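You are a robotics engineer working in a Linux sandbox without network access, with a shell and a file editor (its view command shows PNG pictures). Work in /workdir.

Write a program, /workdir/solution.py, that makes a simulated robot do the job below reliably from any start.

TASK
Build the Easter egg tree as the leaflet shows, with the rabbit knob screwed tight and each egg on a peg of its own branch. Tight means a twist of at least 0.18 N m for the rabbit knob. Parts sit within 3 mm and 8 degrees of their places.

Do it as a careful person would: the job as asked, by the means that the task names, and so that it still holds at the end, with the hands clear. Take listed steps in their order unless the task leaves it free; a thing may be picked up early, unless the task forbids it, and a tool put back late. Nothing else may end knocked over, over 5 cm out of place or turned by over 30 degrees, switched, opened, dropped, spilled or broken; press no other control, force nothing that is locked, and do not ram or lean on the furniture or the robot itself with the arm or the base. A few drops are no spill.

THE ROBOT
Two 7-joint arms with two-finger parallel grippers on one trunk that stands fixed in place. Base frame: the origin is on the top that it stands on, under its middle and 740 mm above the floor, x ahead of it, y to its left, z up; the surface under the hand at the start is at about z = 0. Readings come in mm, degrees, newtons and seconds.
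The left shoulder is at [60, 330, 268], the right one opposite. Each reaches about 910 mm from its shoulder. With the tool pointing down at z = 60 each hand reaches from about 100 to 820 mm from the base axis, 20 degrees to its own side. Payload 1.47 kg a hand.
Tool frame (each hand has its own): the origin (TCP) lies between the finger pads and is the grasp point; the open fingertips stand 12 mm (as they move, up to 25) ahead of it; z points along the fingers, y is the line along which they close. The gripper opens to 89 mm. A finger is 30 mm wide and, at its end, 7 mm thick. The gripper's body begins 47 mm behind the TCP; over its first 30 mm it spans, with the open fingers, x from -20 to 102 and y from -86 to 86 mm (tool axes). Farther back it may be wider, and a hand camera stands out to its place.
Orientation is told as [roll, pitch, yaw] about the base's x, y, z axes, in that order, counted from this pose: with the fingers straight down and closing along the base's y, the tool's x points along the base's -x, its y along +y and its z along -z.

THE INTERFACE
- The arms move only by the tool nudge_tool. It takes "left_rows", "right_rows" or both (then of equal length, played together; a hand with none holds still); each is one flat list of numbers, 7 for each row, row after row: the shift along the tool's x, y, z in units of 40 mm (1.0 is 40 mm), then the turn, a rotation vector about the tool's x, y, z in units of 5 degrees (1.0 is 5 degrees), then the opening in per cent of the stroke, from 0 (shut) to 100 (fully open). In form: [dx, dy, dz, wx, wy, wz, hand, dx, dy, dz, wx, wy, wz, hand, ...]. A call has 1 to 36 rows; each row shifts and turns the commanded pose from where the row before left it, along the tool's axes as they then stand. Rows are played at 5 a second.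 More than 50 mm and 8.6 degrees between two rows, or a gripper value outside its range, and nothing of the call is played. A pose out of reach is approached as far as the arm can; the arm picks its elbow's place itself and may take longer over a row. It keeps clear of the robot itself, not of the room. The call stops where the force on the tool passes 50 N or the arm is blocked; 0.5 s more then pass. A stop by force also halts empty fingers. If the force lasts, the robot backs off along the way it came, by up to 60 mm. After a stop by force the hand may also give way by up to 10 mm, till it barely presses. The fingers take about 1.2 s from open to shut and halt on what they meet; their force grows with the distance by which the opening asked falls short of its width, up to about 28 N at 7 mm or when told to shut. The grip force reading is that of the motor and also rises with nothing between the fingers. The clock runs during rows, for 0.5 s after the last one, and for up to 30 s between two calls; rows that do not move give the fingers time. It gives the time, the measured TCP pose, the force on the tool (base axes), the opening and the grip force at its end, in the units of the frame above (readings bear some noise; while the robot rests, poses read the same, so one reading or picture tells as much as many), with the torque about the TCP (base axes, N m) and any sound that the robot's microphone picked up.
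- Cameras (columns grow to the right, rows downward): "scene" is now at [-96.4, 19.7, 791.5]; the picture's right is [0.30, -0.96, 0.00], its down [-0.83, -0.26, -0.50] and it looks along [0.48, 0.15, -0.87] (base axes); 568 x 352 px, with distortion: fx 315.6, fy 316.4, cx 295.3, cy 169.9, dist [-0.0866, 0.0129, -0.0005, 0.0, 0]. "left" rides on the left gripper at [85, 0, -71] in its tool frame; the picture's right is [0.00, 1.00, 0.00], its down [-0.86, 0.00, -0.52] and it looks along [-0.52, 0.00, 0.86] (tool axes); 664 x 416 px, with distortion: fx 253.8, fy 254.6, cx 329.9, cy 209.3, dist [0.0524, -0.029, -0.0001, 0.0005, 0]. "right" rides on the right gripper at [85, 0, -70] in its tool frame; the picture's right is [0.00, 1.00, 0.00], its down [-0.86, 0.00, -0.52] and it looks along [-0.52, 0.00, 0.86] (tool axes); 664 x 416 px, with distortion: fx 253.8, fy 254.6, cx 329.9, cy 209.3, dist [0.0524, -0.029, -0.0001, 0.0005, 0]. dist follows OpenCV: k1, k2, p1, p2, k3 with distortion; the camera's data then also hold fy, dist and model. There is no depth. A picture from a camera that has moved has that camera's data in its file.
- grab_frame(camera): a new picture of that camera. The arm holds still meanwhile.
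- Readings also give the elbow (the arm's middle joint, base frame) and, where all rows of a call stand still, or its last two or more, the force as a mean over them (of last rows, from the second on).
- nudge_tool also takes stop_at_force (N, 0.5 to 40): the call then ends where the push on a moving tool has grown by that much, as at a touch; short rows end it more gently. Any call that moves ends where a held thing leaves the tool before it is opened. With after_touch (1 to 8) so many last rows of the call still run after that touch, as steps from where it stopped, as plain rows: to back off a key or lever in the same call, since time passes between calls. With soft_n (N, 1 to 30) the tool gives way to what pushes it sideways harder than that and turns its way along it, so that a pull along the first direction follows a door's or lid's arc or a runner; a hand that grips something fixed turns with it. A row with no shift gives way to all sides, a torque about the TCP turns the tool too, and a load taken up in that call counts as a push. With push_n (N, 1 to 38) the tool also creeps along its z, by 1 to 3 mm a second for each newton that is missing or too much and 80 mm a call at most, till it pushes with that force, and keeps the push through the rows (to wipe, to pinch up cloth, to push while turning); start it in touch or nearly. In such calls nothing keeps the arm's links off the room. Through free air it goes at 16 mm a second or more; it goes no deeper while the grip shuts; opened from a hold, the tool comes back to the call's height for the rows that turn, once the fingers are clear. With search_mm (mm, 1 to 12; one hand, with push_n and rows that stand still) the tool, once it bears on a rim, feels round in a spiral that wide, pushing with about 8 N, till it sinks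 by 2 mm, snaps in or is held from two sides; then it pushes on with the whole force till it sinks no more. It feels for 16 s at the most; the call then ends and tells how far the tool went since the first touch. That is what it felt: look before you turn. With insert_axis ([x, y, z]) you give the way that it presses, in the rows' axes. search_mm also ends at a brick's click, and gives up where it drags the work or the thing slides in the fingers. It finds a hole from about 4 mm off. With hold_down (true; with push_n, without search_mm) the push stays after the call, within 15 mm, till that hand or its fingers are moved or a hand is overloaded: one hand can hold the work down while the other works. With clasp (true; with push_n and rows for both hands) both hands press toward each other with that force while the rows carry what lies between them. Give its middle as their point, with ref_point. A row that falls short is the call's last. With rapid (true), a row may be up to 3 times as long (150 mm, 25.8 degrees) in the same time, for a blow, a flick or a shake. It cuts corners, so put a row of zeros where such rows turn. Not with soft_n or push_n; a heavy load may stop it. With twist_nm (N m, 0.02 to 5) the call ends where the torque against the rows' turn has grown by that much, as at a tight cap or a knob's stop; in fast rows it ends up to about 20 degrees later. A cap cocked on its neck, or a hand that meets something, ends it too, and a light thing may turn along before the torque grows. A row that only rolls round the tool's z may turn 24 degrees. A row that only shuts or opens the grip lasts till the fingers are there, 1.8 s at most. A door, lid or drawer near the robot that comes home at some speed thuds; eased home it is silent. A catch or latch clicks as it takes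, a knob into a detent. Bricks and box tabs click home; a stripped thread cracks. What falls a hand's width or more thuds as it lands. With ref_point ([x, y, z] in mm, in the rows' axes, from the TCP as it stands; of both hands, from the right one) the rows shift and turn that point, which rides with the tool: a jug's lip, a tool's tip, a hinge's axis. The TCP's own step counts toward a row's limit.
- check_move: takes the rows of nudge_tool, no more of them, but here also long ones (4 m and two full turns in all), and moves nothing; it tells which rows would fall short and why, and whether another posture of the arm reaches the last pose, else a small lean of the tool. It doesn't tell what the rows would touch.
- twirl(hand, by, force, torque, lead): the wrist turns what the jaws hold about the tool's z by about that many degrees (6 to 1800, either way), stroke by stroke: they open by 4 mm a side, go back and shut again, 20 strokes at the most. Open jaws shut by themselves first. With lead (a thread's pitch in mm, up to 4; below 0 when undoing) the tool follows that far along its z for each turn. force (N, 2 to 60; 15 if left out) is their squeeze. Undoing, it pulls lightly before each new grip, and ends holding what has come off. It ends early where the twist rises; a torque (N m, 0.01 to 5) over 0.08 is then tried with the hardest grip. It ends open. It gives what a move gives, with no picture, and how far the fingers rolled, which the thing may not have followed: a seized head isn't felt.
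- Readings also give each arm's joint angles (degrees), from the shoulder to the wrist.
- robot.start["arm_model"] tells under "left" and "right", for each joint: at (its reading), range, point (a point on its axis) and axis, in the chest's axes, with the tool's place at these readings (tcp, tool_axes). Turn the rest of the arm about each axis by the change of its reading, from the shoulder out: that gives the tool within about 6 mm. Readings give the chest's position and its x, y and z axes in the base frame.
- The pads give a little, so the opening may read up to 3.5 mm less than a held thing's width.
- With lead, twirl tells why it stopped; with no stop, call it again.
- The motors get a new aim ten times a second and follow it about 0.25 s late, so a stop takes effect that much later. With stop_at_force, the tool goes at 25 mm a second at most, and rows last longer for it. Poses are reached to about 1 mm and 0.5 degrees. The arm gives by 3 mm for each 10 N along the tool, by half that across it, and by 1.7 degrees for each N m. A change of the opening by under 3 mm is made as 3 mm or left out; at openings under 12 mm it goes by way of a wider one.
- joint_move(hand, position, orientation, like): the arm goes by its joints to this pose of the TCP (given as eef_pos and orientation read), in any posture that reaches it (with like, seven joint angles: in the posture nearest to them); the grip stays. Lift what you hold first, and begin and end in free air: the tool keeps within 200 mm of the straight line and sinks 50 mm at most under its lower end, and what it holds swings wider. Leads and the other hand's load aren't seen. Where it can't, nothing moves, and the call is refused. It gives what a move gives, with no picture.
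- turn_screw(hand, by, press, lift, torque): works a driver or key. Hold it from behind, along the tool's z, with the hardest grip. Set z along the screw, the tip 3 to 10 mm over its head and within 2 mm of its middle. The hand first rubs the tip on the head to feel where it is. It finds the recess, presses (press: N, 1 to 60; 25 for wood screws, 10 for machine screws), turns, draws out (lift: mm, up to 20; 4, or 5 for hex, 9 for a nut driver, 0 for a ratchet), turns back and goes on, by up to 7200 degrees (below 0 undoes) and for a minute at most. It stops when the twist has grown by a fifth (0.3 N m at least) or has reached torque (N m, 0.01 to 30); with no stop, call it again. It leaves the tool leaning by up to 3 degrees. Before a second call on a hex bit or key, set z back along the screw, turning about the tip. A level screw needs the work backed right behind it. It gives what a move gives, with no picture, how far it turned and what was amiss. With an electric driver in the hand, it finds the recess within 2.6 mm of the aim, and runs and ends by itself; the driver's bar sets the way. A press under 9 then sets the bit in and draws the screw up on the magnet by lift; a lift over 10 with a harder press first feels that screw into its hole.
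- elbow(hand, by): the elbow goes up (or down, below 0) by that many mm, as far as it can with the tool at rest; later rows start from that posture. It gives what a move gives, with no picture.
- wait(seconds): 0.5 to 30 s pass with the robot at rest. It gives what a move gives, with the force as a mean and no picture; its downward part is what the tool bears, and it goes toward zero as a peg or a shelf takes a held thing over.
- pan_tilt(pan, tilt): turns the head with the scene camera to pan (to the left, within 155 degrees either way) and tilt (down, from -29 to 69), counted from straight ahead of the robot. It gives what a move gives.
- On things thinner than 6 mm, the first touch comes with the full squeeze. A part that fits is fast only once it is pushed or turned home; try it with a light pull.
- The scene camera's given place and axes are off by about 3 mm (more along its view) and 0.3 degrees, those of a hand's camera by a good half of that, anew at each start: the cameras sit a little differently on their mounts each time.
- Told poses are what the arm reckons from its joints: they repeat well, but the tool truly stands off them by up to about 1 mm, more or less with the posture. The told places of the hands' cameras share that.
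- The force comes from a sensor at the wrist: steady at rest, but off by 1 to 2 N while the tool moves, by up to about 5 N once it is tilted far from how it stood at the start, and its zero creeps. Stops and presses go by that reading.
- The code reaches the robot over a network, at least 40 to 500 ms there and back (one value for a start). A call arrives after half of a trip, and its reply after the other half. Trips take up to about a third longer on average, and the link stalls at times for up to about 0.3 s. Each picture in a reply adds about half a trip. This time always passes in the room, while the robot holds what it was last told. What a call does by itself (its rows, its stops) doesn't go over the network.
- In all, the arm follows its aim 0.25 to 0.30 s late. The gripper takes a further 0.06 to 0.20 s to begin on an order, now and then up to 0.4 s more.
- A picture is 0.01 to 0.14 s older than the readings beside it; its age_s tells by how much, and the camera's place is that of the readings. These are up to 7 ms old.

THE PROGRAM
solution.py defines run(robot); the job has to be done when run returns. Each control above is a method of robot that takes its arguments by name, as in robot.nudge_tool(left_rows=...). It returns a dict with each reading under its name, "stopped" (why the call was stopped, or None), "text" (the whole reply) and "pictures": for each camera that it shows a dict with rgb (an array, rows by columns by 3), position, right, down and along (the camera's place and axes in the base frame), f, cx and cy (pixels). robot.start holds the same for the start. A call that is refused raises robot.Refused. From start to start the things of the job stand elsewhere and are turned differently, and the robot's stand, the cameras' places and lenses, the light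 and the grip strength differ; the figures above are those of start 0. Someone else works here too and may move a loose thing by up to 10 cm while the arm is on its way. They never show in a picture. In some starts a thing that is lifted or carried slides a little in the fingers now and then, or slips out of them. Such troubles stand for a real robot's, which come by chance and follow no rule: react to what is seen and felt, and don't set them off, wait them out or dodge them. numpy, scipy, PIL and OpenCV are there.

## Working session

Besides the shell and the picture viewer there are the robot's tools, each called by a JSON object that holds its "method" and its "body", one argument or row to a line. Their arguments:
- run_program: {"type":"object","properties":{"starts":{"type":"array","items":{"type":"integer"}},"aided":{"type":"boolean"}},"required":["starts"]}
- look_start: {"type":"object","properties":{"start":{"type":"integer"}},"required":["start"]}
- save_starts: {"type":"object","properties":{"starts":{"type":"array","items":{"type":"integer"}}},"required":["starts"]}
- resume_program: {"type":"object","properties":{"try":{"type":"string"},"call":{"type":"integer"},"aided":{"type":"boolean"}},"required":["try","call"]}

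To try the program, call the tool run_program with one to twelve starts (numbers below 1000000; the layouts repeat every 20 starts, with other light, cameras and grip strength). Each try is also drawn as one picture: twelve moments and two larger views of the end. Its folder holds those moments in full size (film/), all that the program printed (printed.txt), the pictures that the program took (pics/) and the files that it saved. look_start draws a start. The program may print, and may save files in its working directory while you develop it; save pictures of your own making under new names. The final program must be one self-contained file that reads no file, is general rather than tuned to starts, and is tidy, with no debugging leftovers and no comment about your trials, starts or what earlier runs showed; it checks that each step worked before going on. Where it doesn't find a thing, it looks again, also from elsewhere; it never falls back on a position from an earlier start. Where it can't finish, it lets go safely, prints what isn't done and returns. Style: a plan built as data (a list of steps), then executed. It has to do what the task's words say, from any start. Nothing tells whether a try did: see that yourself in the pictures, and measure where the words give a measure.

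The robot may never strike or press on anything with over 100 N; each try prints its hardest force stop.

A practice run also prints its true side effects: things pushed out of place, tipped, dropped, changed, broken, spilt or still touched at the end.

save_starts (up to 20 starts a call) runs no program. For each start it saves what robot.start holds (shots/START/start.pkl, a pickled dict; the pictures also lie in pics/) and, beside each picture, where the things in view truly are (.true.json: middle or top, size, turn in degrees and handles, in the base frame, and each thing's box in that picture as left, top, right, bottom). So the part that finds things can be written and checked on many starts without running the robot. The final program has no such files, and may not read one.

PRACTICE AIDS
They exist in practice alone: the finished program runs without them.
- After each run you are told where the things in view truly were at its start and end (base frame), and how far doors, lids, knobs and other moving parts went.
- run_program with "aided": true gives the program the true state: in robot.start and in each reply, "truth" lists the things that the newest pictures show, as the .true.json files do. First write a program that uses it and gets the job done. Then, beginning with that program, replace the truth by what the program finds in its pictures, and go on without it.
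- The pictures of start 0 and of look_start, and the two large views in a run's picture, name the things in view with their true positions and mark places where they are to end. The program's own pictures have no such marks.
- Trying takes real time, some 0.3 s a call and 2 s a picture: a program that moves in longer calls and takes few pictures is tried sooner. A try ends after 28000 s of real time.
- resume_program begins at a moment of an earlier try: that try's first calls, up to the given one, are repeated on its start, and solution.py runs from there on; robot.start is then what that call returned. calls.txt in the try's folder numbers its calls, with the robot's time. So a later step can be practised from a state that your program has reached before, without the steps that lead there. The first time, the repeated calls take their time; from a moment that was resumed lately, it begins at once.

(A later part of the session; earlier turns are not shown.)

```bash
cd /workdir/dev; cat p2_parts.py p3_view.py
```

```text
# ---------------------------------------------------------------- the parts

# A convex piece of a part, whose outline can be looked for. Pieces with a tone are
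# searched from afar by their colour, which reaches `depth` inward from the outline;
# sharp ones are then measured by their edges. The outline counts only `above` a height.
# A painted piece is a light ring round the part, of which only the near side shows.
Piece = namedtuple("Piece", "points tone sharp depth above painted", defaults=(None, True, 6.0, -1.0, False))
# Boxes and balls (x, y, z, radius) both fill the part; `width` is where it is gripped,
# and spins are the turns that leave it the same.
Shape = namedtuple("Shape", "family tone width middle height spins pieces boxes balls")

BRANCH_THICKNESS, PEG_TOP, BEAD_HEIGHT = 14.0, 25.0, 34.0
PLATE_TOP, COLLAR_TOP, POST_TOP, STUD_TOP = 25.0, 40.0, 197.0, 209.0
BRANCH_LENGTHS = {"longest branch": 260.0, "long branch": 218.0, "short branch": 170.0,
                  "shortest branch": 130.0}
EGG_COLOURS = ("pink", "blue", "yellow", "purple")
EGG_PROFILE = [(11.0, 0), (13.9, 3), (16.3, 7), (18.2, 12), (19.1, 17), (19.2, 22), (18.45, 27), (17.1, 32),
               (15.0, 37), (12.2, 42), (8.7, 46), (4.55, 48.7), (0.0, 50)]
EGG_STRIPES = [(19.2, 17.2), (18.8, 25.25)]
KNOB_PROFILE = [(12.7, 0), (15.9, 4), (15.9, 21), (11.0, 30)]
ALL_ROUND = range(0, 360, 15)


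def peg_reach(kind):
    return BRANCH_LENGTHS[kind] / 2 - 15.0


def peg_piece(x):
    return Piece(lathe([(2.9, BRANCH_THICKNESS), (2.9, PEG_TOP - 1.2), (1.9, PEG_TOP - 0.2)], (x, 0)))


def branch_shape(kind):
    half, reach = BRANCH_LENGTHS[kind] / 2, peg_reach(kind)
    pieces = [Piece(slab(half, 14, (0, BRANCH_THICKNESS), 6), "green", False, 12),
              Piece(slab(half - 0.2, 13.9, (BRANCH_THICKNESS,), 6)), Piece(slab(7.45, 7.45, (BRANCH_THICKNESS,))),
              peg_piece(reach), peg_piece(-reach)]
    balls = [(x, y, 7, 8) for x in np.linspace(7 - half, half - 7, int(half / 5)) for y in (-6.5, 6.5)]
    balls += [(x, 0, PEG_TOP - 4, 4.5) for x in (-reach, reach)]
    return Shape("branch", "green", 28.0, 7.0, PEG_TOP, (0, 180), pieces,
                 [box((-half, -14, 0), (half, 14, BRANCH_THICKNESS))], np.array(balls))


def egg_shape(colour):
    boxes = [box((-12, -12, 0), (12, 12, 47)), box((-16.5, -16.5, 7), (16.5, 16.5, 35))]
    pieces = [Piece(lathe(EGG_PROFILE), colour, True, 15, above=19),
              Piece(lathe([(18.6, 26.6)]), colour, False, 15, painted=True),
              *(Piece(lathe([stripe]), painted=True) for stripe in EGG_STRIPES)]
    return Shape("egg", colour, 38.0, 22.0, 50.0, ALL_ROUND, pieces, boxes,
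                 np.array([(0, 0, 19.5, 19.5), (0, 0, 35, 15)]))


def bead_shape():
    pieces = [Piece(lathe([(16.1, 0), (17, 0.9), (17, BEAD_HEIGHT - 0.9)]), "wood", True, 5),
              Piece(lathe([(11.15, BEAD_HEIGHT)]))]
    balls = [(x, y, z, 10) for x in (-5.5, 5.5) for y in (-5.5, 5.5) for z in (7, 17, 27)]
    return Shape("bead", "wood", 33.0, 17.0, BEAD_HEIGHT, ALL_ROUND, pieces,
                 [box((-15, -15, 0), (15, 15, BEAD_HEIGHT))], np.array(balls))


def knob_shape():
    return Shape("knob", "white", 32.0, 14.0, 59.0, ALL_ROUND, [Piece(lathe(KNOB_PROFILE), "white", True, 12)],
                 [box((-14, -14, 0), (14, 14, 30)), box((-10, -10, 30), (10, 10, 59))],
                 np.array([(0, 0, 14, 17), (0, 0, 36, 11), (0, 0, 48, 13)]))


def foot_shape():
    post = np.r_[slab(6.9, 6.9, np.arange(COLLAR_TOP, POST_TOP - 6, 12)), slab(6.9, 6.9, (POST_TOP - 3,)),
                 slab(4, 4, (POST_TOP,))]
    pieces = [Piece(slab(95, 65, (0, PLATE_TOP), 1), "white", False, 30), Piece(slab(94.7, 64.7, (PLATE_TOP,), 1)),
              Piece(post), Piece(lathe([(2.8, POST_TOP), (2.8, STUD_TOP - 1), (2, STUD_TOP)]))]
    balls = [(x, y, 12, 14) for x in np.linspace(-84, 84, 11) for y in np.linspace(-54, 54, 8)]
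    balls += [(0, 0, 22, 19)] + [(0, 0, z, 9) for z in np.linspace(44, POST_TOP - 6, 19)] + [(0, 0, STUD_TOP - 4, 4)]
    boxes = [box((-95, -65, 0), (95, 65, PLATE_TOP)), box((-18, -18, PLATE_TOP), (18, 18, COLLAR_TOP)),
             box((-7, -7, COLLAR_TOP), (7, 7, POST_TOP - 2)), box((-2.5, -2.5, POST_TOP), (2.5, 2.5, STUD_TOP))]
    return Shape("foot", "white", 14.0, 12.0, STUD_TOP, (0, 180), pieces, boxes, np.array(balls))


# A part's place on the tree. `height` counts from the table, or from the branch that the part
# stands `on`, at one `end` or in the middle; `turn` is a branch's direction from the foot's long side.
Place = namedtuple("Place", "kind height turn on end", defaults=(0, None, 0))


def tip_height(place):
    """How far above its place a part meets the tip of its stud or peg."""
    return (PEG_TOP if place.on else STUD_TOP) - place.height


def mouth_height(place):
    """How far above its place a part meets what fills its hole: the post, the stud or a peg."""
    return (PEG_TOP if place.on else POST_TOP) - place.height


SHAPES = {**{kind: branch_shape(kind) for kind in BRANCH_LENGTHS},
          **{colour + " egg": egg_shape(colour) for colour in EGG_COLOURS},
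          "bead": bead_shape(), "rabbit knob": knob_shape(), "foot": foot_shape()}


class Thing:
    """One part, with its pose; `distance` is how far off the camera was that measured it."""

    def __init__(self, kind, where, distance=0.0, shape=None):
        self.kind, self.shape, self.pose, self.distance = kind, shape or SHAPES[kind], where, distance

    @property
    def middle(self):
        return apply(self.pose, (0, 0, self.shape.middle))

    @property
    def upright(self):
        return self.pose[2, 2] > 0.9

    @property
    def toppled(self):
        return self.shape.family == "branch" and not self.upright

    @property
    def propped(self):
        """Whether it is a branch that lies the right way up, but not flat on the table."""
        return self.shape.family == "branch" and self.upright and self.pose[2, 3] > 4

    @property
    def boxes(self):
        return moved_boxes(self.pose, self.shape.boxes)

    @property
    def balls(self):
        return moved_balls(self.pose, self.shape.balls)


# ---------------------------------------------------------------- pictures

# Colours as (log red/green, log blue/green), counted from the table's colour.
TONES = {"table": (0.0, 0.0), "white": (-0.165, 0.09), "wood": (0.0, -0.16), "green": (-0.37, -0.17),
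         "pink": (0.27, 0.29), "blue": (-0.56, 0.39), "yellow": (-0.05, -0.78), "purple": (0.06, 0.59)}
# White takes on the table's brown in the shade. A colour's depth is counted from white.
SHADED_WHITE = (-0.10, -0.02)
DEPTHS = {"white": (0.1, 1.0), "table": (0.8, 1.3), "wood": (0.75, 1.7)}


class View:
    """A picture with its camera's pose, and the boxes that may hide things in it."""

    def __init__(self, picture):
        self.camera = pose(picture["position"], nearest_rotation([picture[k] for k in ("right", "down", "along")]).T)
        self.focal = np.array([picture["f"], picture.get("fy", picture["f"])], float)
        self.centre = np.array([picture["cx"], picture["cy"]], float) - 0.5
        self.lens = np.array(picture.get("dist", np.zeros(5)), float)
        self.rgb = np.asarray(picture["rgb"], np.float32)
        self.smooth = cv2.GaussianBlur(self.rgb, (0, 0), 0.6)
        logs = np.log(cv2.GaussianBlur(self.rgb, (0, 0), 0.9) + 4)
        self.chroma = logs[..., [0, 2]] - logs[..., [1]]
        self.light = logs[..., 1]
        self.size = np.array(self.rgb.shape[1::-1])
        self.table_tone, self.screens, self.maps = None, [], {}

    @property
    def eye(self):
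        return self.camera[:3, 3]

    def seen_from(self, frame):
        """The same view, with all poses counted from that frame."""
        other = copy.copy(self)
        other.camera = inverse(frame) @ self.camera
        other.screens = moved_boxes(inverse(frame), self.screens)
        return other

    def local(self, points):
        return (np.asarray(points, float) - self.eye) @ self.camera[:3, :3]

    def pixels_per_mm(self, point):
        return self.focal[0] / np.linalg.norm(point - self.eye)

    def project(self, points):
        c = self.local(points)
        x, y = np.moveaxis(c[..., :2] / np.maximum(c[..., 2:], 1e-3), -1, 0)
        k1, k2, p1, p2, k3 = self.lens
        r2 = np.minimum(x * x + y * y, 3.0)
        gain = 1 + r2 * (k1 + r2 * (k2 + r2 * k3))
        bent = np.stack([x * gain + 2 * p1 * x * y + p2 * (r2 + 2 * x * x),
                         y * gain + p1 * (r2 + 2 * y * y) + 2 * p2 * x * y], -1)
        return bent * self.focal + self.centre

    def rays(self, pixels):
        plain = ((np.asarray(pixels, float) - self.centre) / self.focal).reshape(-1, 1, 2)
        straight = cv2.undistortPoints(plain, np.eye(3), self.lens).reshape(-1, 2)
        return unit(np.c_[straight, np.ones(len(straight))] @ self.camera[:3, :3].T)

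    def on_level(self, pixels, height):
        """Where the rays through these pixels meet a level plane."""
        rays = self.rays(pixels)
        return self.eye + rays * (height - self.eye[2]) / np.minimum(rays[:, 2:], -1e-3)

    def shows(self, points, boxes=(), margin=3):
        """Which of the points lie in the picture with no box before them."""
        pixels = self.project(points)
        clear = ((pixels >= margin) & (pixels <= self.size - 1 - margin)).all(1) & (self.local(points)[:, 2] > 15)
        boxes = [*self.screens, *boxes]
        if boxes and clear.any():
            clear[clear] = ~crosses(points[clear], self.eye, boxes)
        return clear

    def tone(self, name):
        """How surely each pixel has that colour, from 0 to 1."""
        if not self.maps:
            self.maps.update(classify(self.chroma - self.table_tone, self.light))
        return self.maps[name]

    def sample(self, image, pixels, mode=cv2.INTER_LINEAR):
        pixels = pixels.astype(np.float32)
        grid = pixels if pixels.ndim == 3 else pixels[None]
        values = cv2.remap(image, grid[..., 0], grid[..., 1], mode, borderMode=cv2.BORDER_REPLICATE)
        return values if pixels.ndim == 3 else values[0]


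def local_cast(chroma, light):
    """How far shade or sheen shifts the table's colour round each pixel."""
    browner = -unit(np.array(TONES["white"]))
    along, across = chroma @ browner, chroma @ (browner[::-1] * (1, -1))
    table = (along > -0.08) & (along < 0.13) & (np.abs(across) < 0.07) & (light > 3.2)
    stack = np.dstack([chroma * table[..., None], table]).astype(np.float32)
    stack = cv2.GaussianBlur(stack, (0, 0), 12) + 0.2 * cv2.blur(stack, (121, 121))
    return stack[..., :2] / (stack[..., 2:] + 0.03)


def classify(chroma, light):
    """Soft maps of the colours. Each colour may be paler or deeper than its entry in TONES."""
    white = np.array(TONES["white"], np.float32)
    offset = (chroma - local_cast(chroma, light) - white).astype(np.float32)
    misses = {}
    for name, tone in TONES.items():
        axis = np.array(SHADED_WHITE if name == "white" else tone, np.float32) - white
        share = np.clip(offset @ axis / (axis @ axis), *DEPTHS.get(name, (0.65, 1.8)))
        misses[name] = np.linalg.norm(offset - share[..., None] * axis, axis=-1)
    least = np.min(list(misses.values()), axis=0)
    odds = {name: np.exp((least - miss) / 0.012) for name, miss in misses.items()}
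    scale = np.clip((light - 2.9) / 0.4, 0, 1) / sum(odds.values())
    return {name: (value * scale).astype(np.float32) for name, value in odds.items()}


def crosses(points, eye, boxes):
    """Whether the line from each point to the eye runs through any of the boxes."""
    frames = np.array([middle for middle, _ in boxes])
    halves = np.array([half for _, half in boxes])[:, None]
    start = (points - frames[:, None, :3, 3]) @ frames[:, :3, :3]
    way = (eye - frames[:, None, :3, 3]) @ frames[:, :3, :3] - start
    way = np.where(np.abs(way) < 1e-6, 1e-6, way)
    a, b = (-halves - start) / way, (halves - start) / way
    enter = np.maximum(np.minimum(a, b).max(-1), 0)
    leave = np.minimum(np.maximum(a, b).min(-1), 1)
    return ((leave - enter) * np.linalg.norm(way, axis=-1) > 0.5).any(0)


# ---------------------------------------------------------------- fitting a shape to its edges

Match = namedtuple("Match", "points pixels normals weights reach")
# `support` is the share of the `count` visible outline points that lie on an edge.
Fit = namedtuple("Fit", "pose support count")


def outline(view, points):
    """Points some three pixels apart on the outline of a convex piece, with its outward normals."""
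    local = view.local(points)
    ahead = local[:, 2] > 15
    if ahead.sum() < 3:
        return np.zeros((0, 3)), np.zeros((0, 2))
    points, local = points[ahead], local[ahead]
    hull = cv2.convexHull((1000 * local[:, :2] / local[:, 2:]).astype(np.float32), returnPoints=False).ravel()
    hull = np.r_[hull, hull[0]]
    run = np.r_[0, np.cumsum(np.linalg.norm(np.diff(unit(local[hull]), axis=0), axis=1))]
    marks = np.arange(0.5, max(8, run[-1] * view.focal[0] / 3), 1.0)
    marks *= run[-1] / (marks[-1] + 0.5)
    side = np.clip(np.searchsorted(run, marks) - 1, 0, len(hull) - 2)
    a, b = points[hull[side]], points[hull[side + 1]]
    on_line = a + (b - a) * ((marks - run[side]) / np.maximum(run[side + 1] - run[side], 1e-9))[:, None]
    along = unit(view.project(on_line + 0.01 * (b - a)) - view.project(on_line))
    return on_line, np.c_[along[:, 1], -along[:, 0]]


def colour_edges(view, pixels, normals, image, reach, inward):
    """Along each normal, the place where the colour ends."""
    steps = np.arange(-min(reach, inward), reach + 0.1, 0.5)
    profile = view.sample(image, pixels[:, None] + steps[:, None] * normals[:, None]) - 0.5
    total = np.cumsum(profile, axis=1)
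    best = total.argmax(1)
    inside = total.max(1) - np.minimum(total.min(1, where=np.arange(len(steps)) <= best[:, None], initial=0), 0)
    outside = total.max(1) - total[:, -1]
    clarity = np.maximum(np.minimum(inside, 2 * outside + 0.3), 0.3 * outside / len(steps))
    return steps[best] + 0.25, np.clip(clarity, 0, 1)


def sharp_edges(view, pixels, normals, reach, stripe=0.0):
    """Along each normal, the nearest strong change of colour, or the middle of a light stripe of that width."""
    span = max(1, round(2 * stripe))
    steps = np.arange(-reach - (span + 1) / 2, reach + (span + 1) / 2 + 0.1, 0.5)
    line = pixels[:, None] + steps[:, None] * normals[:, None]
    across = (normals[:, ::-1] * (1, -1))[:, None]
    profile = sum(view.sample(view.smooth, line + k * across, cv2.INTER_CUBIC) for k in (-1, 0, 1)) / 3
    if stripe:
        pale = gaussian_filter1d(profile.min(-1), span / 4, axis=1)
        slope = pale[:, span:-span] - (pale[:, 2 * span:] + pale[:, :-2 * span]) / 2
    else:
        slope = np.linalg.norm(profile[:, 2:] - profile[:, :-2], axis=-1)
    before, here, after = slope[:, :-2], slope[:, 1:-1], slope[:, 2:]
    places = steps[span + 1:-span - 1]
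    merit = np.where((here >= before) & (here > after), here, 0) * np.exp(-0.5 * (places / reach) ** 2)
    pick = np.arange(len(pixels)), merit.argmax(1)
    fine = 0.25 * (before[pick] - after[pick]) / np.minimum(before[pick] - 2 * here[pick] + after[pick], -1e-6)
    return places[pick[1]] + np.clip(fine, -0.25, 0.25), np.clip((merit[pick] - 3) / 12, 0, 1)


def visible_outline(view, T, piece, boxes):
    """The visible points of a piece's outline, their normals, and their share of the whole outline."""
    points, normals = outline(view, apply(T, piece.points))
    own, eye = apply(inverse(T), points), apply(inverse(T), view.eye)
    counts = (unit(own * (1, 1, 0)) * unit(eye - own)).sum(1) > 0.3 if piece.painted else own[:, 2] > piece.above
    shown = view.shows(points, boxes)
    keep = counts & shown
    return points[keep], normals[keep], shown.mean() if keep.any() else 0.0


def match_piece(view, T, piece, boxes, reach, by_colour):
    """The edges within `reach` mm of a piece's outline."""
    points, normals, share = visible_outline(view, T, piece, boxes)
    if not share:
        return None
    pixels, scale = view.project(points), view.pixels_per_mm(points.mean(0))
    if piece.painted and scale < 1:
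        return None
    reach = float(np.clip(round(2 * reach * scale) / 2, 1.5, 25))
    if by_colour:
        inward = max(2, piece.depth * scale)
        offsets, weights = colour_edges(view, pixels, normals, view.tone(piece.tone), reach, inward)
    else:
        offsets, weights = sharp_edges(view, pixels, normals, reach, 1.8 * scale * piece.painted)
    return Match(apply(inverse(T), points), pixels + offsets[:, None] * normals, normals, weights, reach)


def settle(view, T, start, matches, sigma, pivot):
    """Moves pose T onto the matched edges; sigma is how far it may stray from start (3 shifts, 3 turns)."""
    own, pixels, normals, weights = (np.concatenate([m[k] for m in matches]) for k in range(4))
    scale = np.concatenate([np.full(len(m.weights), max(0.35, m.reach / 4)) for m in matches])
    for _ in range(4):
        middle, points = apply(T, pivot), apply(T, own)
        local = view.local(points)
        pull = normals * view.focal / local[:, 2:]
        pull = np.c_[pull, -(pull * local[:, :2]).sum(1) / local[:, 2]] @ view.camera[:3, :3].T
        rows = np.c_[pull, np.radians(np.cross(points - middle, pull))] * sigma
        misses = ((pixels - view.project(points)) * normals).sum(1)
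        trust = weights / (1 + (misses / scale) ** 2) / (2 * scale) ** 2
        strayed = np.r_[middle - apply(start, pivot), turn_between(start, T)] / np.maximum(sigma, 1e-3)
        step = sigma * np.linalg.solve(rows.T @ (rows * trust[:, None]) + np.eye(6),
                                       rows.T @ (trust * misses) - strayed * (sigma > 0))
        T = pose(middle + step[:3], turn(step[3:])) @ pose(-middle) @ T
    return Fit(T, float(np.mean((weights > 0.15) & (np.abs(misses) < 0.9))), len(misses))


def fit(view, T, shape, sigma, other_boxes=(), reach=2.5):
    """The pose within about `reach` mm of T at which the shape's outlines lie on the edges in the view."""
    result = Fit(T, 0.0, 0)
    stages = [(r, True) for r in (20, 10, 4) if r <= reach] + [(2.5, False), (1.2, False), (0.6, False)]
    own_boxes = [] if shape.spins is ALL_ROUND else [(middle, half - 0.8) for middle, half in shape.boxes]
    for stage, by_colour in stages:
        boxes = [*other_boxes, *moved_boxes(result.pose, own_boxes)]
        matches = [match_piece(view, result.pose, piece, boxes, stage, by_colour)
                   for piece in shape.pieces if (piece.tone if by_colour else piece.sharp)]
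        matches = [m for m in matches if m is not None]
        if matches:
            result = settle(view, result.pose, T, matches, np.asarray(sigma, float), (0, 0, shape.middle))
    return result


def best_fit(fits, least=0.55):
    """The best of some fits, which are made one by one, the likeliest first; None if none is good."""
    best = None
    for found in fits:
        if found.count >= 25 and found.support > (best.support + 0.03 if best else least):
            best = found
            if best.support > 0.77:
                break
    return best


def colour_match(view, T, shape, other_boxes=()):
    """How much of its colour lies just inside a shape's outline, how much more than outside, and the share in view."""
    points, normals, share = visible_outline(view, T, shape.pieces[0], other_boxes)
    if not share:
        return 0.0, 0.0, 0.0
    pixels, step = view.project(points), normals * (1.2 + 2.5 * view.pixels_per_mm(points.mean(0)))
    inside, outside = (float(view.sample(view.tone(shape.tone), pixels + k * step).mean()) for k in (-1, 1))
    return inside, inside - outside, share
```

```bash
cd /workdir/dev; cat p6_find.py
```

```text
# ---------------------------------------------------------------- finding things

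LEAFLET_WIDTH, LEAFLET_LENGTH, LEAFLET_LEAN = 420.0, 305.0, 30.0
# The leaflet stands in the middle of the table's far side; these are counted from its foot.
TABLE_LOW, TABLE_HIGH, WALL = np.array([-560.0, -620.0]), np.array([203.0, 620.0]), 208.0
FARTHEST, MOST_PATCHES = 1660.0, 40
MAST_BOXES = [box((-52, -52, 0), (52, 52, 110)), box((-120, -28, 110), (30, 28, 390))]

Sighting = namedtuple("Sighting", "thing support colour contrast share")


def find_leaflet(views):
    """The place on the table of the middle of the leaflet's lower edge: a bright sheet on a darker ground."""
    half, slope = LEAFLET_WIDTH / 2, turn((0, LEAFLET_LEAN, 0))
    rim = [((0, y, 6), -Z) for y in np.linspace(-half + 10, half - 10, 16)]
    rim += [((0, side * half, z), side * Y) for side in (-1, 1) for z in np.linspace(15, 130, 8)]
    places = np.array([(x, y, 0.0) for x in range(400, 700, 5) for y in range(-250, 400, 5)])
    score = np.zeros(len(places))
    for view in views:
        inner, outer = (view.project(places[:, None] + np.array([p + step * n for p, n in rim]) @ slope.T)
                        for step in (-5, 8))
        seen = ((inner > 0) & (inner < view.size - 1)).all(-1)
        step = view.sample(view.light, inner) - view.sample(view.light, outer)
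        score += ((np.clip(step, -0.2, 0.6) - 0.1) * seen).sum(1)
    return places[score.argmax()] if score.max() > 6 else None


def table_tone(view):
    grid = np.array([(x, y, 0.0) for x in np.linspace(130, 480, 16) for y in np.linspace(-430, 430, 36)])
    return np.median(view.sample(view.chroma, view.project(grid[view.shows(grid)])), axis=0)


def lying(shape, position, direction):
    """The pose of a round part that lies on its side at a position on the ground, its top toward a heading."""
    middle = np.add(position, (0, 0, shape.width / 2))
    return spun(direction, middle) @ pose(axes=turn((0, 90, 0))) @ pose((0, 0, -shape.middle))


def rolled(flat, roll):
    """The pose of a branch that has rolled over from a flat pose: onto its side, or farther onto its pegs."""
    return flat @ pose((0, 0, 14.3), turn((roll, 0, 0))) @ pose((0, 0, -BRANCH_THICKNESS / 2))


def foot_guess(view, mask):
    """The pose at which the foot's plate takes in the most white within a mask, and leaves the least round it."""
    grid = np.stack(np.meshgrid(np.arange(0, 800, 4), np.arange(-700, 700, 4), PLATE_TOP - 5), -1)[:, :, 0]
    white = view.sample(view.tone("white") * mask, view.project(grid))
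    offsets = np.stack(np.meshgrid(np.arange(-140, 141, 4), np.arange(-140, 141, 4), 0), -1)[:, :, 0]
    gaps = box_gaps(offsets, [(spun(degrees), SHAPES["foot"].boxes[0][1]) for degrees in range(0, 180, 4)])
    scores = np.array([cv2.filter2D(white, -1, (gap < 0) - 2.0 * ((gap > 8) & (gap < 28))) for gap in gaps])
    k, row, column = np.unravel_index(scores.argmax(), scores.shape)
    return spun(4 * k, grid[row, column] * (1, 1, 0))


def main_strip(spots, width):
    """The spots within the straight strip of that width which holds the most of them."""
    across = (spots @ np.array([turn((0, 0, degrees))[:2, 0] for degrees in range(0, 180, 3)]).T).T
    strips = (np.abs(across[:, ::10, None] - across[:, None]) < width / 2).reshape(-1, len(spots))
    return spots[strips[strips.sum(1).argmax()]]


def branch_guesses(shape, spots, ground):
    """Level poses of a branch that may cover these spots, by itself or together with another one that it touches."""
    length, width = 2 * shape.boxes[0][1][:2]
    tangled = min(cv2.minAreaRect(spots)[1]) > 2 * width
    centre, sides, direction = cv2.minAreaRect(main_strip(spots, 1.5 * width) if tangled else spots)
    excess, middle = max(sides) - length, spun(direction + 90 * (sides[1] > sides[0]), (*centre, ground))
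    if not -25 < excess < (50 if tangled else 30) or min(sides) < 0.4 * width:
        return []
    return [middle @ pose((share * excess, 0, 0)) for share in ((0, 0.5, -0.5) if tangled else (0,))]


def guesses(view, shape, pixels, ground):
    """Poses of the shape that a patch of its colour may stand for, the likeliest first."""
    spots, higher = (view.on_level(pixels, ground + shape.middle + up)[:, :2].astype(np.float32) for up in (0, 12))
    if shape.family == "branch":
        flat, raised = branch_guesses(shape, spots, ground), branch_guesses(shape, higher, ground + 12)
        return [*flat, *(rolled(T, roll) for T in flat for roll in (90, -90, 125, -125)),
                *(T @ pose(axes=turn((0, tilt, 0))) for T in raised for tilt in (0, 7, -7))]
    sides = cv2.minAreaRect(spots)[1]
    if max(sides) > 150 or min(sides) < 0.45 * shape.width:
        return []
    centre = np.r_[view.on_level(pixels.mean(0, keepdims=True), ground + shape.middle)[0, :2], ground]
    axis = heading(np.linalg.eigh(np.cov(spots.T))[1][:, 1])
    on_side = [lying(shape, centre, axis + k) for k in (0, 180, 90, 270)]
    return [*on_side, pose(centre)] if shape.family == "knob" else [pose(centre), *on_side]


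def measure(thing, view, other_boxes, reach=10.0):
    """Fits a thing to one view; only a propped one may change its height and its tilt."""
    shape, free = thing.shape, 4 * thing.propped
    spin = 8 if shape.spins is not ALL_ROUND else 0 if thing.upright else 25
    found = fit(view, thing.pose, shape, (reach, reach, free, free, free, spin), other_boxes, reach)
    seen = Thing(thing.kind, found.pose, float(np.sum((view.eye - thing.middle) ** 2) / view.eye[2]))
    if free:
        level = spun(heading(found.pose[:3, 0]), found.pose[:3, 3])
        if not seen.propped:
            return measure(Thing(thing.kind, shifted(level, -level[2, 3] * Z)), view, other_boxes, reach)
        seen.pose = level @ pose(axes=turn((0, angle(found.pose[:3, 0], Z) - 90, 0)))
    return Sighting(seen, found.support, *colour_match(view, found.pose, shape, other_boxes))


def whole_branch(view, branch, other_boxes):
    """Whether the view shows how long a branch is: by its hole and one end if it lies flat, else by both ends."""
    half = BRANCH_LENGTHS[branch.kind] / 2
    beyond, middle = (apply(branch.pose, [(x, 0, BRANCH_THICKNESS) for x in along])
                      for along in ((-half - 9, half + 9), (0, -15, 15)))
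    hole, *wood = view.sample(view.light, view.project(middle))
    ends = view.shows(beyond, other_boxes) & (view.sample(view.tone("green"), view.project(beyond)) < 0.5)
    return ends.any() and hole < min(wood) - 0.12 if branch.upright else ends.all()


def ears_shown(view, knob, pixels):
    """How surely a patch shows ears beside the knob's body, at the end where they belong."""
    body, ears = (covers(view, [b], pixels) for b in knob.boxes)
    return min(1.0, 12 * (ears & ~body).mean())


def pegs_shown(view, branch):
    """How surely there is bare wood where the branch's pegs belong."""
    pegs = apply(branch.pose, [(end * peg_reach(branch.kind), 0, z) for end in (1, -1) for z in (18, 22)])
    return view.sample(view.tone("wood"), view.project(pegs)).mean()


def covers(view, boxes, pixels):
    """Which of the pixels lie on the boxes as the view shows them."""
    if not boxes or not pixels.size:
        return np.zeros(len(pixels), bool)
    margin = 2 + 1 / view.pixels_per_mm(boxes[0][0][:3, 3])
    return crosses(view.eye + 2000 * view.rays(pixels), view.eye, [(middle, half + margin) for middle, half in boxes])


def patches(view, pixels, boxes=(), bridge=1):
    """The patches that some pixels make beside the boxes, the largest first; gaps of `bridge` pixels are closed."""
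    pixels = pixels[~covers(view, boxes, pixels)]
    mask = np.zeros(view.light.shape, np.uint8)
    mask[pixels[:, 1], pixels[:, 0]] = 1
    for operation, size in ((cv2.MORPH_OPEN, 3), (cv2.MORPH_CLOSE, bridge)):
        mask = cv2.morphologyEx(mask, operation, np.ones((size, size), np.uint8))
    _, labels, stats, _ = cv2.connectedComponentsWithStats(mask, connectivity=4)
    large = [label for label, area in enumerate(stats[:, cv2.CC_STAT_AREA]) if label and area >= 25]
    return sorted((np.argwhere(labels == label)[:, ::-1] for label in large), key=len, reverse=True)


def convincing(seen, support=0.45):
    return seen.support > support and seen.contrast > 0.45


def identify(view, tone, pixels, ground, other_boxes, expected):
    """The part that explains a patch of colour best, if any does and enough of it shows.

    Agreeing with an earlier view counts in favour; a part that has fallen over needs stronger signs.
    """
    trials = []
    for region in (pixels, *(pixels[covers(view, old.boxes, pixels)] for old in expected)):
        trials = trials or [Thing(kind, T) for kind, shape in SHAPES.items() if shape.tone == tone and kind != "foot"
                            for T in guesses(view, shape, region, ground)]
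    best, best_score = None, 0.0
    for trial in (*expected, *trials):
        seen, family = measure(trial, view, other_boxes), trial.shape.family
        familiar = any(alike(old, seen.thing) for old in expected)
        fallen = family != "knob" and (seen.thing.propped or not trial.upright)
        covered = covers(view, seen.thing.boxes, pixels[::4]).mean()
        if covered < 0.1 or not convincing(seen, 0.65 if fallen and not familiar else 0.45):
            continue
        score = seen.support + seen.contrast + 2 * covered + 0.3 * familiar
        score -= fallen * (0.1 + seen.thing.distance / 1000)
        if family == "knob":
            score += 0.6 * ears_shown(view, seen.thing, pixels) - 0.1 * trial.upright
        elif family == "branch":
            score += 0.5 * pegs_shown(view, seen.thing) - 0.4
        if score > best_score:
            best, best_score = seen, score
        if score > 3.6 and family != "knob":
            break
    if best and tone == "green":
        return best if best.share >= 0.8 and whole_branch(view, best.thing, other_boxes) else None
    return best if best and best.share >= 0.6 else None


class Table:
    """What is known of the table: the leaflet, the foot, the parts built onto it and the loose parts.

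    `ghosts` are parts that seemed to be there from afar, but were not on a closer look.
    """

    def __init__(self, leaflet):
        self.leaflet = leaflet
        half = LEAFLET_WIDTH / 2 + 4
        self.fixtures = [*moved_boxes(pose(leaflet, turn((0, LEAFLET_LEAN, 0))),
                                      [box((-3, -half, -60), (140, half, LEAFLET_LENGTH + 4))]),
                         box((leaflet[0] + WALL, -2000, -100), (leaflet[0] + WALL + 500, 2000, 1500))]
        self.foot, self.built, self.loose, self.ghosts = None, {}, [], []

    @property
    def tree(self):
        return [self.foot, *self.built.values()] if self.foot else []

    def things(self, but=None):
        return [thing for thing in (*self.tree, *self.loose) if thing is not but]

    def boxes(self, but=None):
        return [self.fixtures[0], *(b for thing in self.things(but) for b in thing.boxes)]

    def tree_boxes(self, tone):
        """The boxes of the post, and of what else on the tree has that colour."""
        post = self.foot.boxes[1:] if self.foot else []
        return [*(b for thing in self.tree if thing.shape.tone == tone for b in thing.boxes), *post]

    def inset(self, points):
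        """How far inside the table's edges the points lie."""
        offset = np.asarray(points)[..., :2] - self.leaflet[:2]
        return np.minimum(offset - TABLE_LOW, TABLE_HIGH - offset).min(-1)

    def ground(self, point):
        """The height of what a part at this point would rest on: the foot's plate or the table."""
        return PLATE_TOP if self.foot and box_gaps(point * (1, 1, 0) + Z, self.foot.boxes[:1])[0] < 0 else 0.0

    def move_tree(self, foot):
        """Takes a new measurement of the foot, and the parts built onto it along with it."""
        found = foot.pose if angle(foot.pose[:3, 0], self.foot.pose[:3, 0]) < 90 else foot.pose @ spun(180)
        for thing in self.built.values():
            thing.pose = found @ inverse(self.foot.pose) @ thing.pose
        self.foot.pose, self.foot.distance = found, foot.distance

    def carrier(self, place):
        return next(thing for thing in self.built.values() if thing.kind == place.on)

    def target(self, place):
        if place.on:
            return self.carrier(place).pose @ pose((place.end * peg_reach(place.on), 0, place.height))
        return self.foot.pose @ spun(place.turn, (0, 0, place.height))

    def add(self, place):
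        self.built[place] = Thing(place.kind, self.target(place))

    def forget(self, thing):
        self.loose = [other for other in self.loose if other is not thing]
        self.ghosts.append(thing)

    def impossible(self, thing):
        """Whether a part would have to be inside the foot, or lie inside a standing part."""
        solid = self.tree[:1] if thing.upright else [other for other in self.things(but=thing) if other.upright]
        return any(overlap(thing, other) for other in solid)

    def neighbours(self, things):
        """The loose parts that lie close to these, the closest first."""
        others = [other for other in self.loose if other not in things]
        gaps = [min(gap_between(other, thing) for thing in things) for other in others]
        return [others[k] for k in np.argsort(gaps) if gaps[k] < 60]

    def open_ground(self, view):
        """The mask of the pixels that look onto the table's top with no fixture or arm before it."""
        grid = np.dstack(np.meshgrid(*(np.arange(1.5, length, 4) for length in view.size)))
        spots = view.on_level(grid.reshape(-1, 2), 18)
        free = (self.inset(spots) > 5) & view.shows(spots, self.fixtures[:1], margin=2)
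        return cv2.resize(free.reshape(grid.shape[:2]).astype(np.uint8), view.size, interpolation=cv2.INTER_NEAREST)

    def observe_foot(self, view, ground):
        """Brings the foot up to date from a view; the parts built onto it hide some of it."""
        shape, support = SHAPES["foot"], 0.45
        if self.foot:
            riding = [b for thing in self.built.values() for b in moved_boxes(inverse(self.foot.pose), thing.boxes)]
            shape = shape._replace(boxes=shape.boxes + riding)
            seen = measure(Thing("foot", self.foot.pose, shape=shape), view, self.fixtures[:1])
            news = seen.thing.distance < self.foot.distance or not alike(seen.thing, self.foot)
            if convincing(seen, 0.7) and seen.share > 0.8 and news:
                self.move_tree(seen.thing)
            if convincing(seen, 0.7) or seen.share < 0.4:
                return
            support = max(support, seen.support + 0.15)
        seen = measure(Thing("foot", foot_guess(view, ground), shape=shape), view, self.fixtures[:1])
        if convincing(seen, support) and seen.share > 0.8:
            self.foot = self.foot or seen.thing
            self.move_tree(seen.thing)

    def sightings(self, view, ground, near, radius):
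        """The loose parts that a view shows on the open ground, within a radius of a point."""
        found = []
        for tone in (*EGG_COLOURS, "green", "white", "wood"):
            pixels, bridge = np.argwhere(ground & (view.tone(tone) > 0.5))[:, ::-1], 7 if tone in EGG_COLOURS else 1
            queue = patches(view, pixels, self.tree_boxes(tone), bridge)
            for patch in itertools.islice(queue, MOST_PATCHES):
                sample = patch[::1 + len(patch) // 600].astype(float)
                middle = view.on_level(sample, 18).mean(0)
                if len(patch) < 200 * view.pixels_per_mm(middle) ** 2 or np.linalg.norm((middle - near)[:2]) > radius:
                    continue
                screens = [self.fixtures[0], *(b for thing in (*self.tree, *found) for b in thing.boxes)]
                expected = [thing for thing in self.loose
                            if thing.shape.tone == tone and covers(view, thing.boxes, sample).mean() > 0.15]
                level = self.ground(view.on_level(sample, PLATE_TOP + 12).mean(0))
                seen = identify(view, tone, sample, level, screens, expected)
                if seen and seen.thing.distance < FARTHEST:
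                    found.append(seen.thing)
                    queue += patches(view, patch, seen.thing.boxes, bridge)
        return [thing for thing in found
                if not any(alike(ghost, thing) and thing.distance > ghost.distance - 50 for ghost in self.ghosts)]

    def observe(self, view, near=np.zeros(3), radius=2000.0):
        """Brings the loose parts up to date from a view, and returns those that it shows."""
        shown, ground = [], self.open_ground(view)
        self.observe_foot(view, ground)
        for thing in self.sightings(view, ground, near, radius):
            same = [old for old in self.loose if old.shape.tone == thing.shape.tone and overlap(old, thing)
                    and (old.kind == thing.kind or (old not in shown and parallel(old, thing)))]
            self.ghosts += [old for old in same if old.distance > thing.distance + 100 and not alike(old, thing)]
            if same and thing.distance > same[0].distance + 100 and alike(same[0], thing):
                thing = same[0]
            self.loose = [old for old in self.loose if old not in same] + [thing]
            shown.append(thing)
        self.loose = [thing for thing in self.loose if not self.impossible(thing)]
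        for thing in [t for t in self.loose if t not in shown and np.linalg.norm((t.middle - near)[:2]) < radius]:
            seen = measure(thing, view, self.boxes(but=thing))
            if seen.share > 0.4 and convincing(seen, 0.5):
                if seen.thing.distance < thing.distance + 100:
                    thing.pose, thing.distance = seen.thing.pose, seen.thing.distance
                shown.append(thing)
            elif seen.share > 0.5 and seen.contrast < 0.25:
                self.loose.remove(thing)
        return shown


def gap_between(a, b):
    return (cdist(a.balls[:, :3], b.balls[:, :3]) - a.balls[:, 3:] - b.balls[:, 3]).min()


def overlap(a, b):
    """Whether two measurements put their parts in the same space."""
    return gap_between(a, b) < -7


def parallel(a, b):
    return abs(a.pose[:3, 0] @ b.pose[:3, 0]) > 0.95


def alike(a, b):
    """Whether two measurements agree, as well as they can from where they were taken."""
    return (a.kind == b.kind and angle(a.pose[:3, 2], b.pose[:3, 2]) < 20
            and np.linalg.norm((a.middle - b.middle)[:2]) < 2 + 0.015 * max(a.distance, b.distance))
```

```bash
cd /workdir/dev; cat t_prop.py pv.py; cat p90_cell.py
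```

```text
from pv import *
import multiprocessing as mp, time
JOBS=[('032_start2',n) for n in (125,129,131,134,137,140,143)]+[('032_start24',n) for n in (83,87,89,92,95,98,101,104,107,110,113,116,139,140)]+[('032_start26',n) for n in (157,161,163,166,169,172,175,178,181,184,187,190)]+[('032_start25',n) for n in (122,126,128,131,145,148)]
def one(job):
    run,n=job
    try: v,tb,s=view(run,n)
    except Exception as e: return f'{run} {n} {e!r}'
    tb.loose=[t for t in tb.loose if t.kind!='long branch'];tb.ghosts=[]
    t0=time.time();shown=tb.observe(v);tr={x['name']:x for x in s['truth']}
    out=[]
    for t in tb.loose:
        if t.shape.family=='branch' and (t.kind=='long branch' or t.propped or not t.upright):
            x=tr.get(t.kind);c=apply(t.pose,(0,0,12.5))
            out.append(f"{t.kind} d={t.distance:.0f} z={t.pose[2,3]:.1f} tilt={angle(t.pose[:3,2],Z):.1f}"+(f" err={(c-x['centre']).round(1)} truetilt={x['tilt']}" if x else ''))
    return f"{run} {n} {s['side']} {time.time()-t0:.1f}s vis={'long branch' in tr} {out} | {[t.kind.split()[0] for t in tb.loose if t.shape.family=='branch']}"
if __name__=='__main__':
    with mp.Pool(2) as p: print('\n'.join(p.map(one,JOBS,1)))
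"""view(run, n): the View that the program had at its call n, with the table it knew"""
from t_st import *
import glob, json, re
from PIL import Image
def pic(path):
    d=json.load(open(path[:-4]+'.json'));d['rgb']=np.array(Image.open(path).convert('RGB'));return d
def pictures(run):
    d=sorted(glob.glob('/workdir/runs/'+run+'*'))[0]
    ns=[int(m[1]) for m in re.finditer(r'#(\d+) picture',open(d+'/log.txt').read())]
    ps=[p for p in sorted(glob.glob(d+'/pics/*.png'),key=lambda p:int(p.split('/')[-1].split('_')[0])) if not p.split('/')[-1].startswith('000')]
    return d,dict(zip(ns,ps))
def view(run,n):
    d,ps=pictures(run);s=pickle.load(open(f'{d}/v{n:03d}.pkl','rb'));v=View(pic(ps[n]))
    v.camera,v.screens,v.table_tone=s['camera'],s['screens'],s['tone']
    tb=Table(s['leaflet']);t=s['table']
    if t['foot']: tb.foot=Thing('foot',*t['foot'])
    tb.built={Place(*p):Thing(p[0],T) for p,T in t['built']};tb.loose=[Thing(*x) for x in t['loose']];tb.ghosts=[Thing(*x) for x in t['ghosts']]
    return v,tb,s
COL={'table':(90,60,40),'white':(255,255,255),'wood':(255,150,0),'green':(0,200,0),'pink':(255,100,160),'blue':(0,120,255),'yellow':(255,255,0),'purple':(160,0,255)}
def tones(v): return sum(v.tone(k)[...,None]*np.array(c) for k,c in COL.items()).clip(0,255).astype(np.uint8)
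def show(run,*ns):
    rows=[]
    for n in ns:
        v,tb,s=view(run,n);a=np.hstack([(255*(v.rgb/255)**.8).astype(np.uint8),tones(v)]);rows.append(np.pad(a,((0,0),(0,1328-a.shape[1]),(0,0))));print(n,s['side'],v.table_tone*100)
    Image.fromarray(np.vstack(rows)).save('/workdir/pics/z.png')
if __name__=='__main__': show(sys.argv[1],*map(int,sys.argv[2:]))
# ---------------------------------------------------------------- looking at parts and carrying them

# Where the hands' cameras look from, as (distance, azimuth, roll) about the shoulder, outward counted positive.
VIEWPOINTS = ((330, 0, 0), (330, -45, 0), (330, 40, 0), (280, -70, 60), (500, 0, 150), (540, -25, 0), (480, 35, 90),
              (560, -40, -70))


def slides(load):
    """Poses to which a held part may have slid between the fingers, the nearest first."""
    steps = itertools.product((0, 3.5, -3.5, 7, -7, 11, -11), (0, 4, -4, 8, 12), (0, 3, -3, 7, -7, 12, -12))
    for x, z, tilt in sorted(steps, key=np.linalg.norm):
        yield pose((x, 0, z), turn((0, tilt, 0))) @ load.pose


def grasp_like(move, T):
    """The tool pose that grasps the part of a move at pose T, turned most nearly as in the move."""
    return min((T @ spun(spin) @ move.grasp for spin in move.thing.shape.spins),
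               key=lambda tool: np.linalg.norm(turn_between(tool, move.pick)))


class Workplace:
    """The two hands, what they know of the table, and the handling of single parts."""

    def __init__(self, robot):
        self.robot = robot
        self.hands = [Hand(robot, side) for side in ("left", "right")]
        self.tones = {}
        self.table = self.planner = self.move = None

    def view(self, picture, hand=None):
        view = View(picture)
        if hand:
            view.camera = hand.tool @ hand.mount
        view.screens = [*MAST_BOXES, *(b for h in self.hands for b in h.screens(own_camera=h is hand))]
        if hand not in self.tones:
            self.tones[hand] = table_tone(view)
        view.table_tone = self.tones[hand]
        return view

    def look(self, hand=None):
        """A new view from a hand's camera, or from the head's."""
        camera = hand.side if hand else "scene"
        return self.view(self.robot.grab_frame(camera=camera)["pictures"][camera], hand)

    def find_table(self):
        """Finds the leaflet, which tells where the table is, and the parts that show without moving an arm."""
        pictures = self.robot.start["pictures"]
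        views = [self.view(pictures["scene"]), *(self.view(pictures[hand.side], hand) for hand in self.hands)]
        for pan in (0, 25, -25, 0):
            leaflet = find_leaflet(views)
            if leaflet is not None:
                self.table = Table(leaflet)
                self.planner = Planner(self.table, self.hands)
                for view in views:
                    self.table.observe(view)
                return
            self.robot.pan_tilt(pan=pan, tilt=45)
            views.append(self.look())
        raise Trouble("the leaflet is not in sight")

    def overview(self):
        """The head's view with both arms out of the way."""
        self.park_both()
        self.robot.pan_tilt(pan=0, tilt=62)
        return self.look()

    def viewpoints(self, variation):
        """The views of the hands' cameras from one place after another."""
        for (distance, azimuth, roll), hand in itertools.product(VIEWPOINTS, self.hands):
            outward = np.sign(hand.chain.shoulder[1])
            spot = hand.chain.from_polar(distance, outward * (azimuth + variation), SAFE_HEIGHT, outward * roll, 0)
            self.swing_to(hand, spot, hand.chain.plain([spot])[0][0])
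            yield self.look(hand)

    def refined(self, thing, view, point, sigma, spins, reaches):
        """The pose of a level part of the tree, measured most exactly at one point of it; None if it is not there."""
        loads = [b for hand in self.hands if hand.load for b in moved_boxes(hand.tool, hand.load.boxes)]
        boxes = [*self.table.boxes(but=thing), *loads]
        found = best_fit(fit(view, thing.pose @ spun(spin), thing.shape, sigma, boxes, reach)
                         for spin in spins for reach in reaches)
        if found is None:
            return None
        level = spun(heading(found.pose[:3, 0]), thing.pose[:3, 3])
        return shifted(level, (apply(found.pose, point) - apply(level, point)) * (1, 1, 0))

    def measure_tree(self, view):
        """Measures the foot, by its colour first, since the plate's upper and lower edge look alike."""
        for _ in range(3):
            found = self.refined(self.table.foot, view, (0, 0, POST_TOP), (5, 5, 0.7, 0.2, 0.2, 4),
                                 (0, 8, -8, 16, -16), (20, 2.5))
            if found is None:
                raise Trouble("the foot is not where it was seen")
            settled = flat_distance(found, self.table.foot.pose) < 3
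            self.table.move_tree(Thing("foot", found))
            if settled:
                return

    def measure_place(self, place, view):
        """Measures the tree, and the branch that a place is on, which has some play on the post."""
        self.measure_tree(view)
        if place.on:
            branch, peg = self.table.carrier(place), (place.end * peg_reach(place.on), 0, PEG_TOP)
            found = self.refined(branch, view, peg, (1.5, 1.5, 0.7, 0.5, 0.5, 2), (0, 2, -2, 4, -4), (2.5, 10, 20))
            if found is not None:
                branch.pose = found

    def measure_load(self, hand, view):
        """Finds out how the part sits between the fingers; tells whether it could."""
        own, boxes = view.seen_from(hand.tool), moved_boxes(inverse(hand.tool), self.table.boxes())
        fits = (fit(own, T, hand.load.shape, (3, 0.5, 1.5, 0.5, 1.5, 0.5), boxes) for T in slides(hand.load))
        weighed = (f._replace(support=f.support - 0.012 * separation(f.pose, hand.load.pose)) for f in fits)
        found = best_fit(weighed, 0.42)
        if found:
            hand.load.pose = found.pose
        return found is not None

    def drive(self, hand, goal):
        """Takes a hand and its load to a pose by a clear way."""
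        path = self.planner.way(hand, goal)
        if path is None:
            raise Trouble(f"there is no clear way for the {hand.side} hand")
        hand.travel(path)

    def withdraw(self, hand):
        """Draws a hand back from a pick, or straight up, till it is clear of the parts or as far as it gets."""
        with contextlib.suppress(Trouble):
            for _ in range(8):
                if self.planner.parts().gaps(straight(hand.tool, 30 * Z), hand.boxes()).min() > 15:
                    return
                at_pick = self.move and separation(hand.tool, self.move.pick) < np.linalg.norm(self.move.lift)
                hand.shift(30 * (unit(self.move.lift) if at_pick else Z))

    def rise(self, hand):
        """Takes a hand up to where it can swing round freely, by the first way that it can keep to."""
        ways = self.planner.ways_up(hand)
        while hand.tool[2, 3] < SAFE_HEIGHT - 55:
            path = next(ways, None)
            if path is None:
                raise Trouble(f"the {hand.side} hand cannot get up")
            with contextlib.suppress(Trouble):
                hand.travel(path)

    def park(self, hand, aside=PARKINGS[0]):
        park, posture = parking(hand.chain, aside)
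        if np.abs(hand.joints - posture).max() > 5:
            self.rise(hand)
            hand.swing(park, posture)

    def by_height(self):
        """The hands, the lower first: it may be in the way of the other arm."""
        return sorted(self.hands, key=lambda hand: hand.tool[2, 3])

    def park_both(self):
        for hand in self.by_height():
            self.park(hand)
        self.planner.aside = PARKINGS[0]

    def swing_to(self, hand, gate, posture, aside=PARKINGS[0]):
        """Swings a hand to a pose high over the table, with the other arm turned aside by that angle."""
        if {aside, self.planner.aside} != {PARKINGS[0]}:
            self.park_both()
        self.park(next(other for other in self.hands if other is not hand), aside)
        self.planner.aside = aside
        self.rise(hand)
        hand.swing(gate, posture)

    def approach(self, move):
        """Brings the hand over the part of a move, wide open if there is room."""
        hand, self.move = move.hand, move
        self.swing_to(hand, move.gate, move.posture, move.aside)
        hand.grip = move.thing.shape.width + FINGER_ROOM
        self.drive(hand, shifted(move.pick, move.lift))
        first_stretch = straight(hand.aim, -20 * unit(move.lift))
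        if self.planner.obstacles(hand).gaps(first_stretch, finger_boxes(FULL_OPENING)).min() > 12:
            hand.set_grip(FULL_OPENING)

    def close_in(self, move, part, tool):
        """Lowers the fingers to both sides of a part."""
        hand, waiting = move.hand, shifted(tool, move.lift)
        hand.grip = part.shape.width + FINGER_ROOM
        if self.planner.obstacles(but=part).gaps(straight(tool, move.lift), hand_boxes(hand.grip)).min() < 1:
            raise Trouble(f"there is no room to take the {part.kind}")
        hand.go(waiting, shifted(waiting, -20 * unit(move.lift)), stride=12)
        if hand.feel([(tool, 5), (tool, 5)], 5):
            raise Trouble(f"the hand touched something beside the {part.kind}")

    def reach(self, move):
        """Goes to the part, looks at it closely and lowers the fingers round it; gives it and the tool's pose."""
        thing = move.thing
        self.approach(move)
        shown = self.table.observe(self.look(move.hand), thing.middle, 220)
        part = next((t for t in shown if t.kind == thing.kind and np.linalg.norm(t.middle - thing.middle) < 18), None)
        if part is None:
            self.table.forget(thing)
            raise Trouble(f"the {thing.kind} is not where it was seen")
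        tool = grasp_like(move, part.pose)
        if np.linalg.norm(turn_between(tool, move.pick)) > 20:
            raise Trouble(f"the {thing.kind} lies otherwise than it seemed")
        self.close_in(move, part, tool)
        return part, tool

    def pick(self, move):
        hand, (part, tool) = move.hand, self.reach(move)
        hand.set_grip(0)
        if abs(hand.opening - part.shape.width + 1.5) > 4.5:
            hand.set_grip(part.shape.width + FINGER_ROOM)
            raise Trouble(f"the fingers did not close on the {part.kind}")
        self.table.loose.remove(part)
        hand.load = Thing(part.kind, inverse(hand.tool) @ tool @ inverse(move.grasp))
        hand.load.pose[1, 3] = 0
        hand.shift(move.lift)

    def set_down(self, hand, place):
        """Sets the load down on the table, with the tool near a pose."""
        target = place @ hand.load.pose
        self.drive(hand, shifted(place, SET_DOWN_RISE * Z))
        known = self.measure_load(hand, self.look(hand))
        seat = hand.holding_at(target)
        legs = [(45, 5), (5, 4 if known else 2), (-2, 1.2)]
        hand.feel([(shifted(seat, height * Z), stride) for height, stride in legs], 2.5)
        part = hand.let_go()
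        part.pose = target
        self.table.loose.append(part)
        hand.shift((SET_DOWN_RISE + 15) * Z)

    def roll_back(self, move):
        """Tips a toppled branch toward its underside, and looks how it has come to lie."""
        hand, (part, tool) = move.hand, self.reach(move)
        hand.feel([(shifted(tool, by), 3) for by in sweep(part)], 4)
        self.table.loose.remove(part)
        hand.shift(move.lift)
        self.table.observe(self.overview())

    def shift(self, move):
        if move.thing.toppled:
            self.roll_back(move)
        else:
            self.pick(move)
            self.set_down(move.hand, move.place)

    def shift_foot(self, move):
        """Takes the foot by its post and sets it down a little way off."""
        hand, foot = move.hand, move.thing
        self.approach(move)
        self.measure_tree(self.look(hand))
        tool, place = (grasp_like(move, T) for T in (foot.pose, move.place @ inverse(move.grasp)))
        self.close_in(move, foot, tool)
        hand.set_grip(0)
        try:
            hand.go(shifted(tool, 8 * Z), shifted(place, 8 * Z), stride=4)
            hand.feel([(shifted(place, -2 * Z), 1.2)], 5)
        finally:
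            self.table.move_tree(Thing("foot", spun(heading(hand.tool[:3, 1]) - 90, hand.tool[:3, 3] * (1, 1, 0))))
            hand.set_grip(foot.shape.width + FINGER_ROOM)
        hand.shift(move.lift)
        self.measure_tree(self.look(hand))

    def set_aside(self, hand):
        place = self.planner.way_down(hand)
        if place is None:
            raise Trouble(f"there is no place to set the {hand.load.kind} down")
        self.set_down(hand, place)

    def lower(self, hand):
        """Takes the load straight down till it touches something, and lets go."""
        hand.feel([(shifted(hand.aim, -hand.aim[2, 3] * Z), 2.5)], 3)
        self.table.loose.append(hand.let_go())

    def fetch(self, kind, target, rise):
        """Gets a part into a hand and `rise` above a target pose, first moving it on the table if need be."""
        for _ in range(4):
            parts = [thing for thing in self.table.loose if thing.kind == kind]
            if not parts:
                raise Trouble(f"no {kind} is in sight")
            moves = [self.planner.best_move(t, fitting_grasps(kind), [target], rise) for t in parts if t.upright]
            move = min(filter(None, moves), key=lambda m: m.cost, default=None)
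            if move:
                self.pick(move)
                self.drive(move.hand, shifted(move.place, rise * Z))
                return move.hand
            shifts = itertools.chain((self.planner.shift_move(t, target, rise) for t in parts),
                                     map(self.planner.shift_move, [*self.table.neighbours(parts), *parts]))
            move = next(filter(None, shifts), None)
            if move is None:
                break
            self.shift(move)
        raise Trouble(f"no hand can take the {kind} to its place")
```

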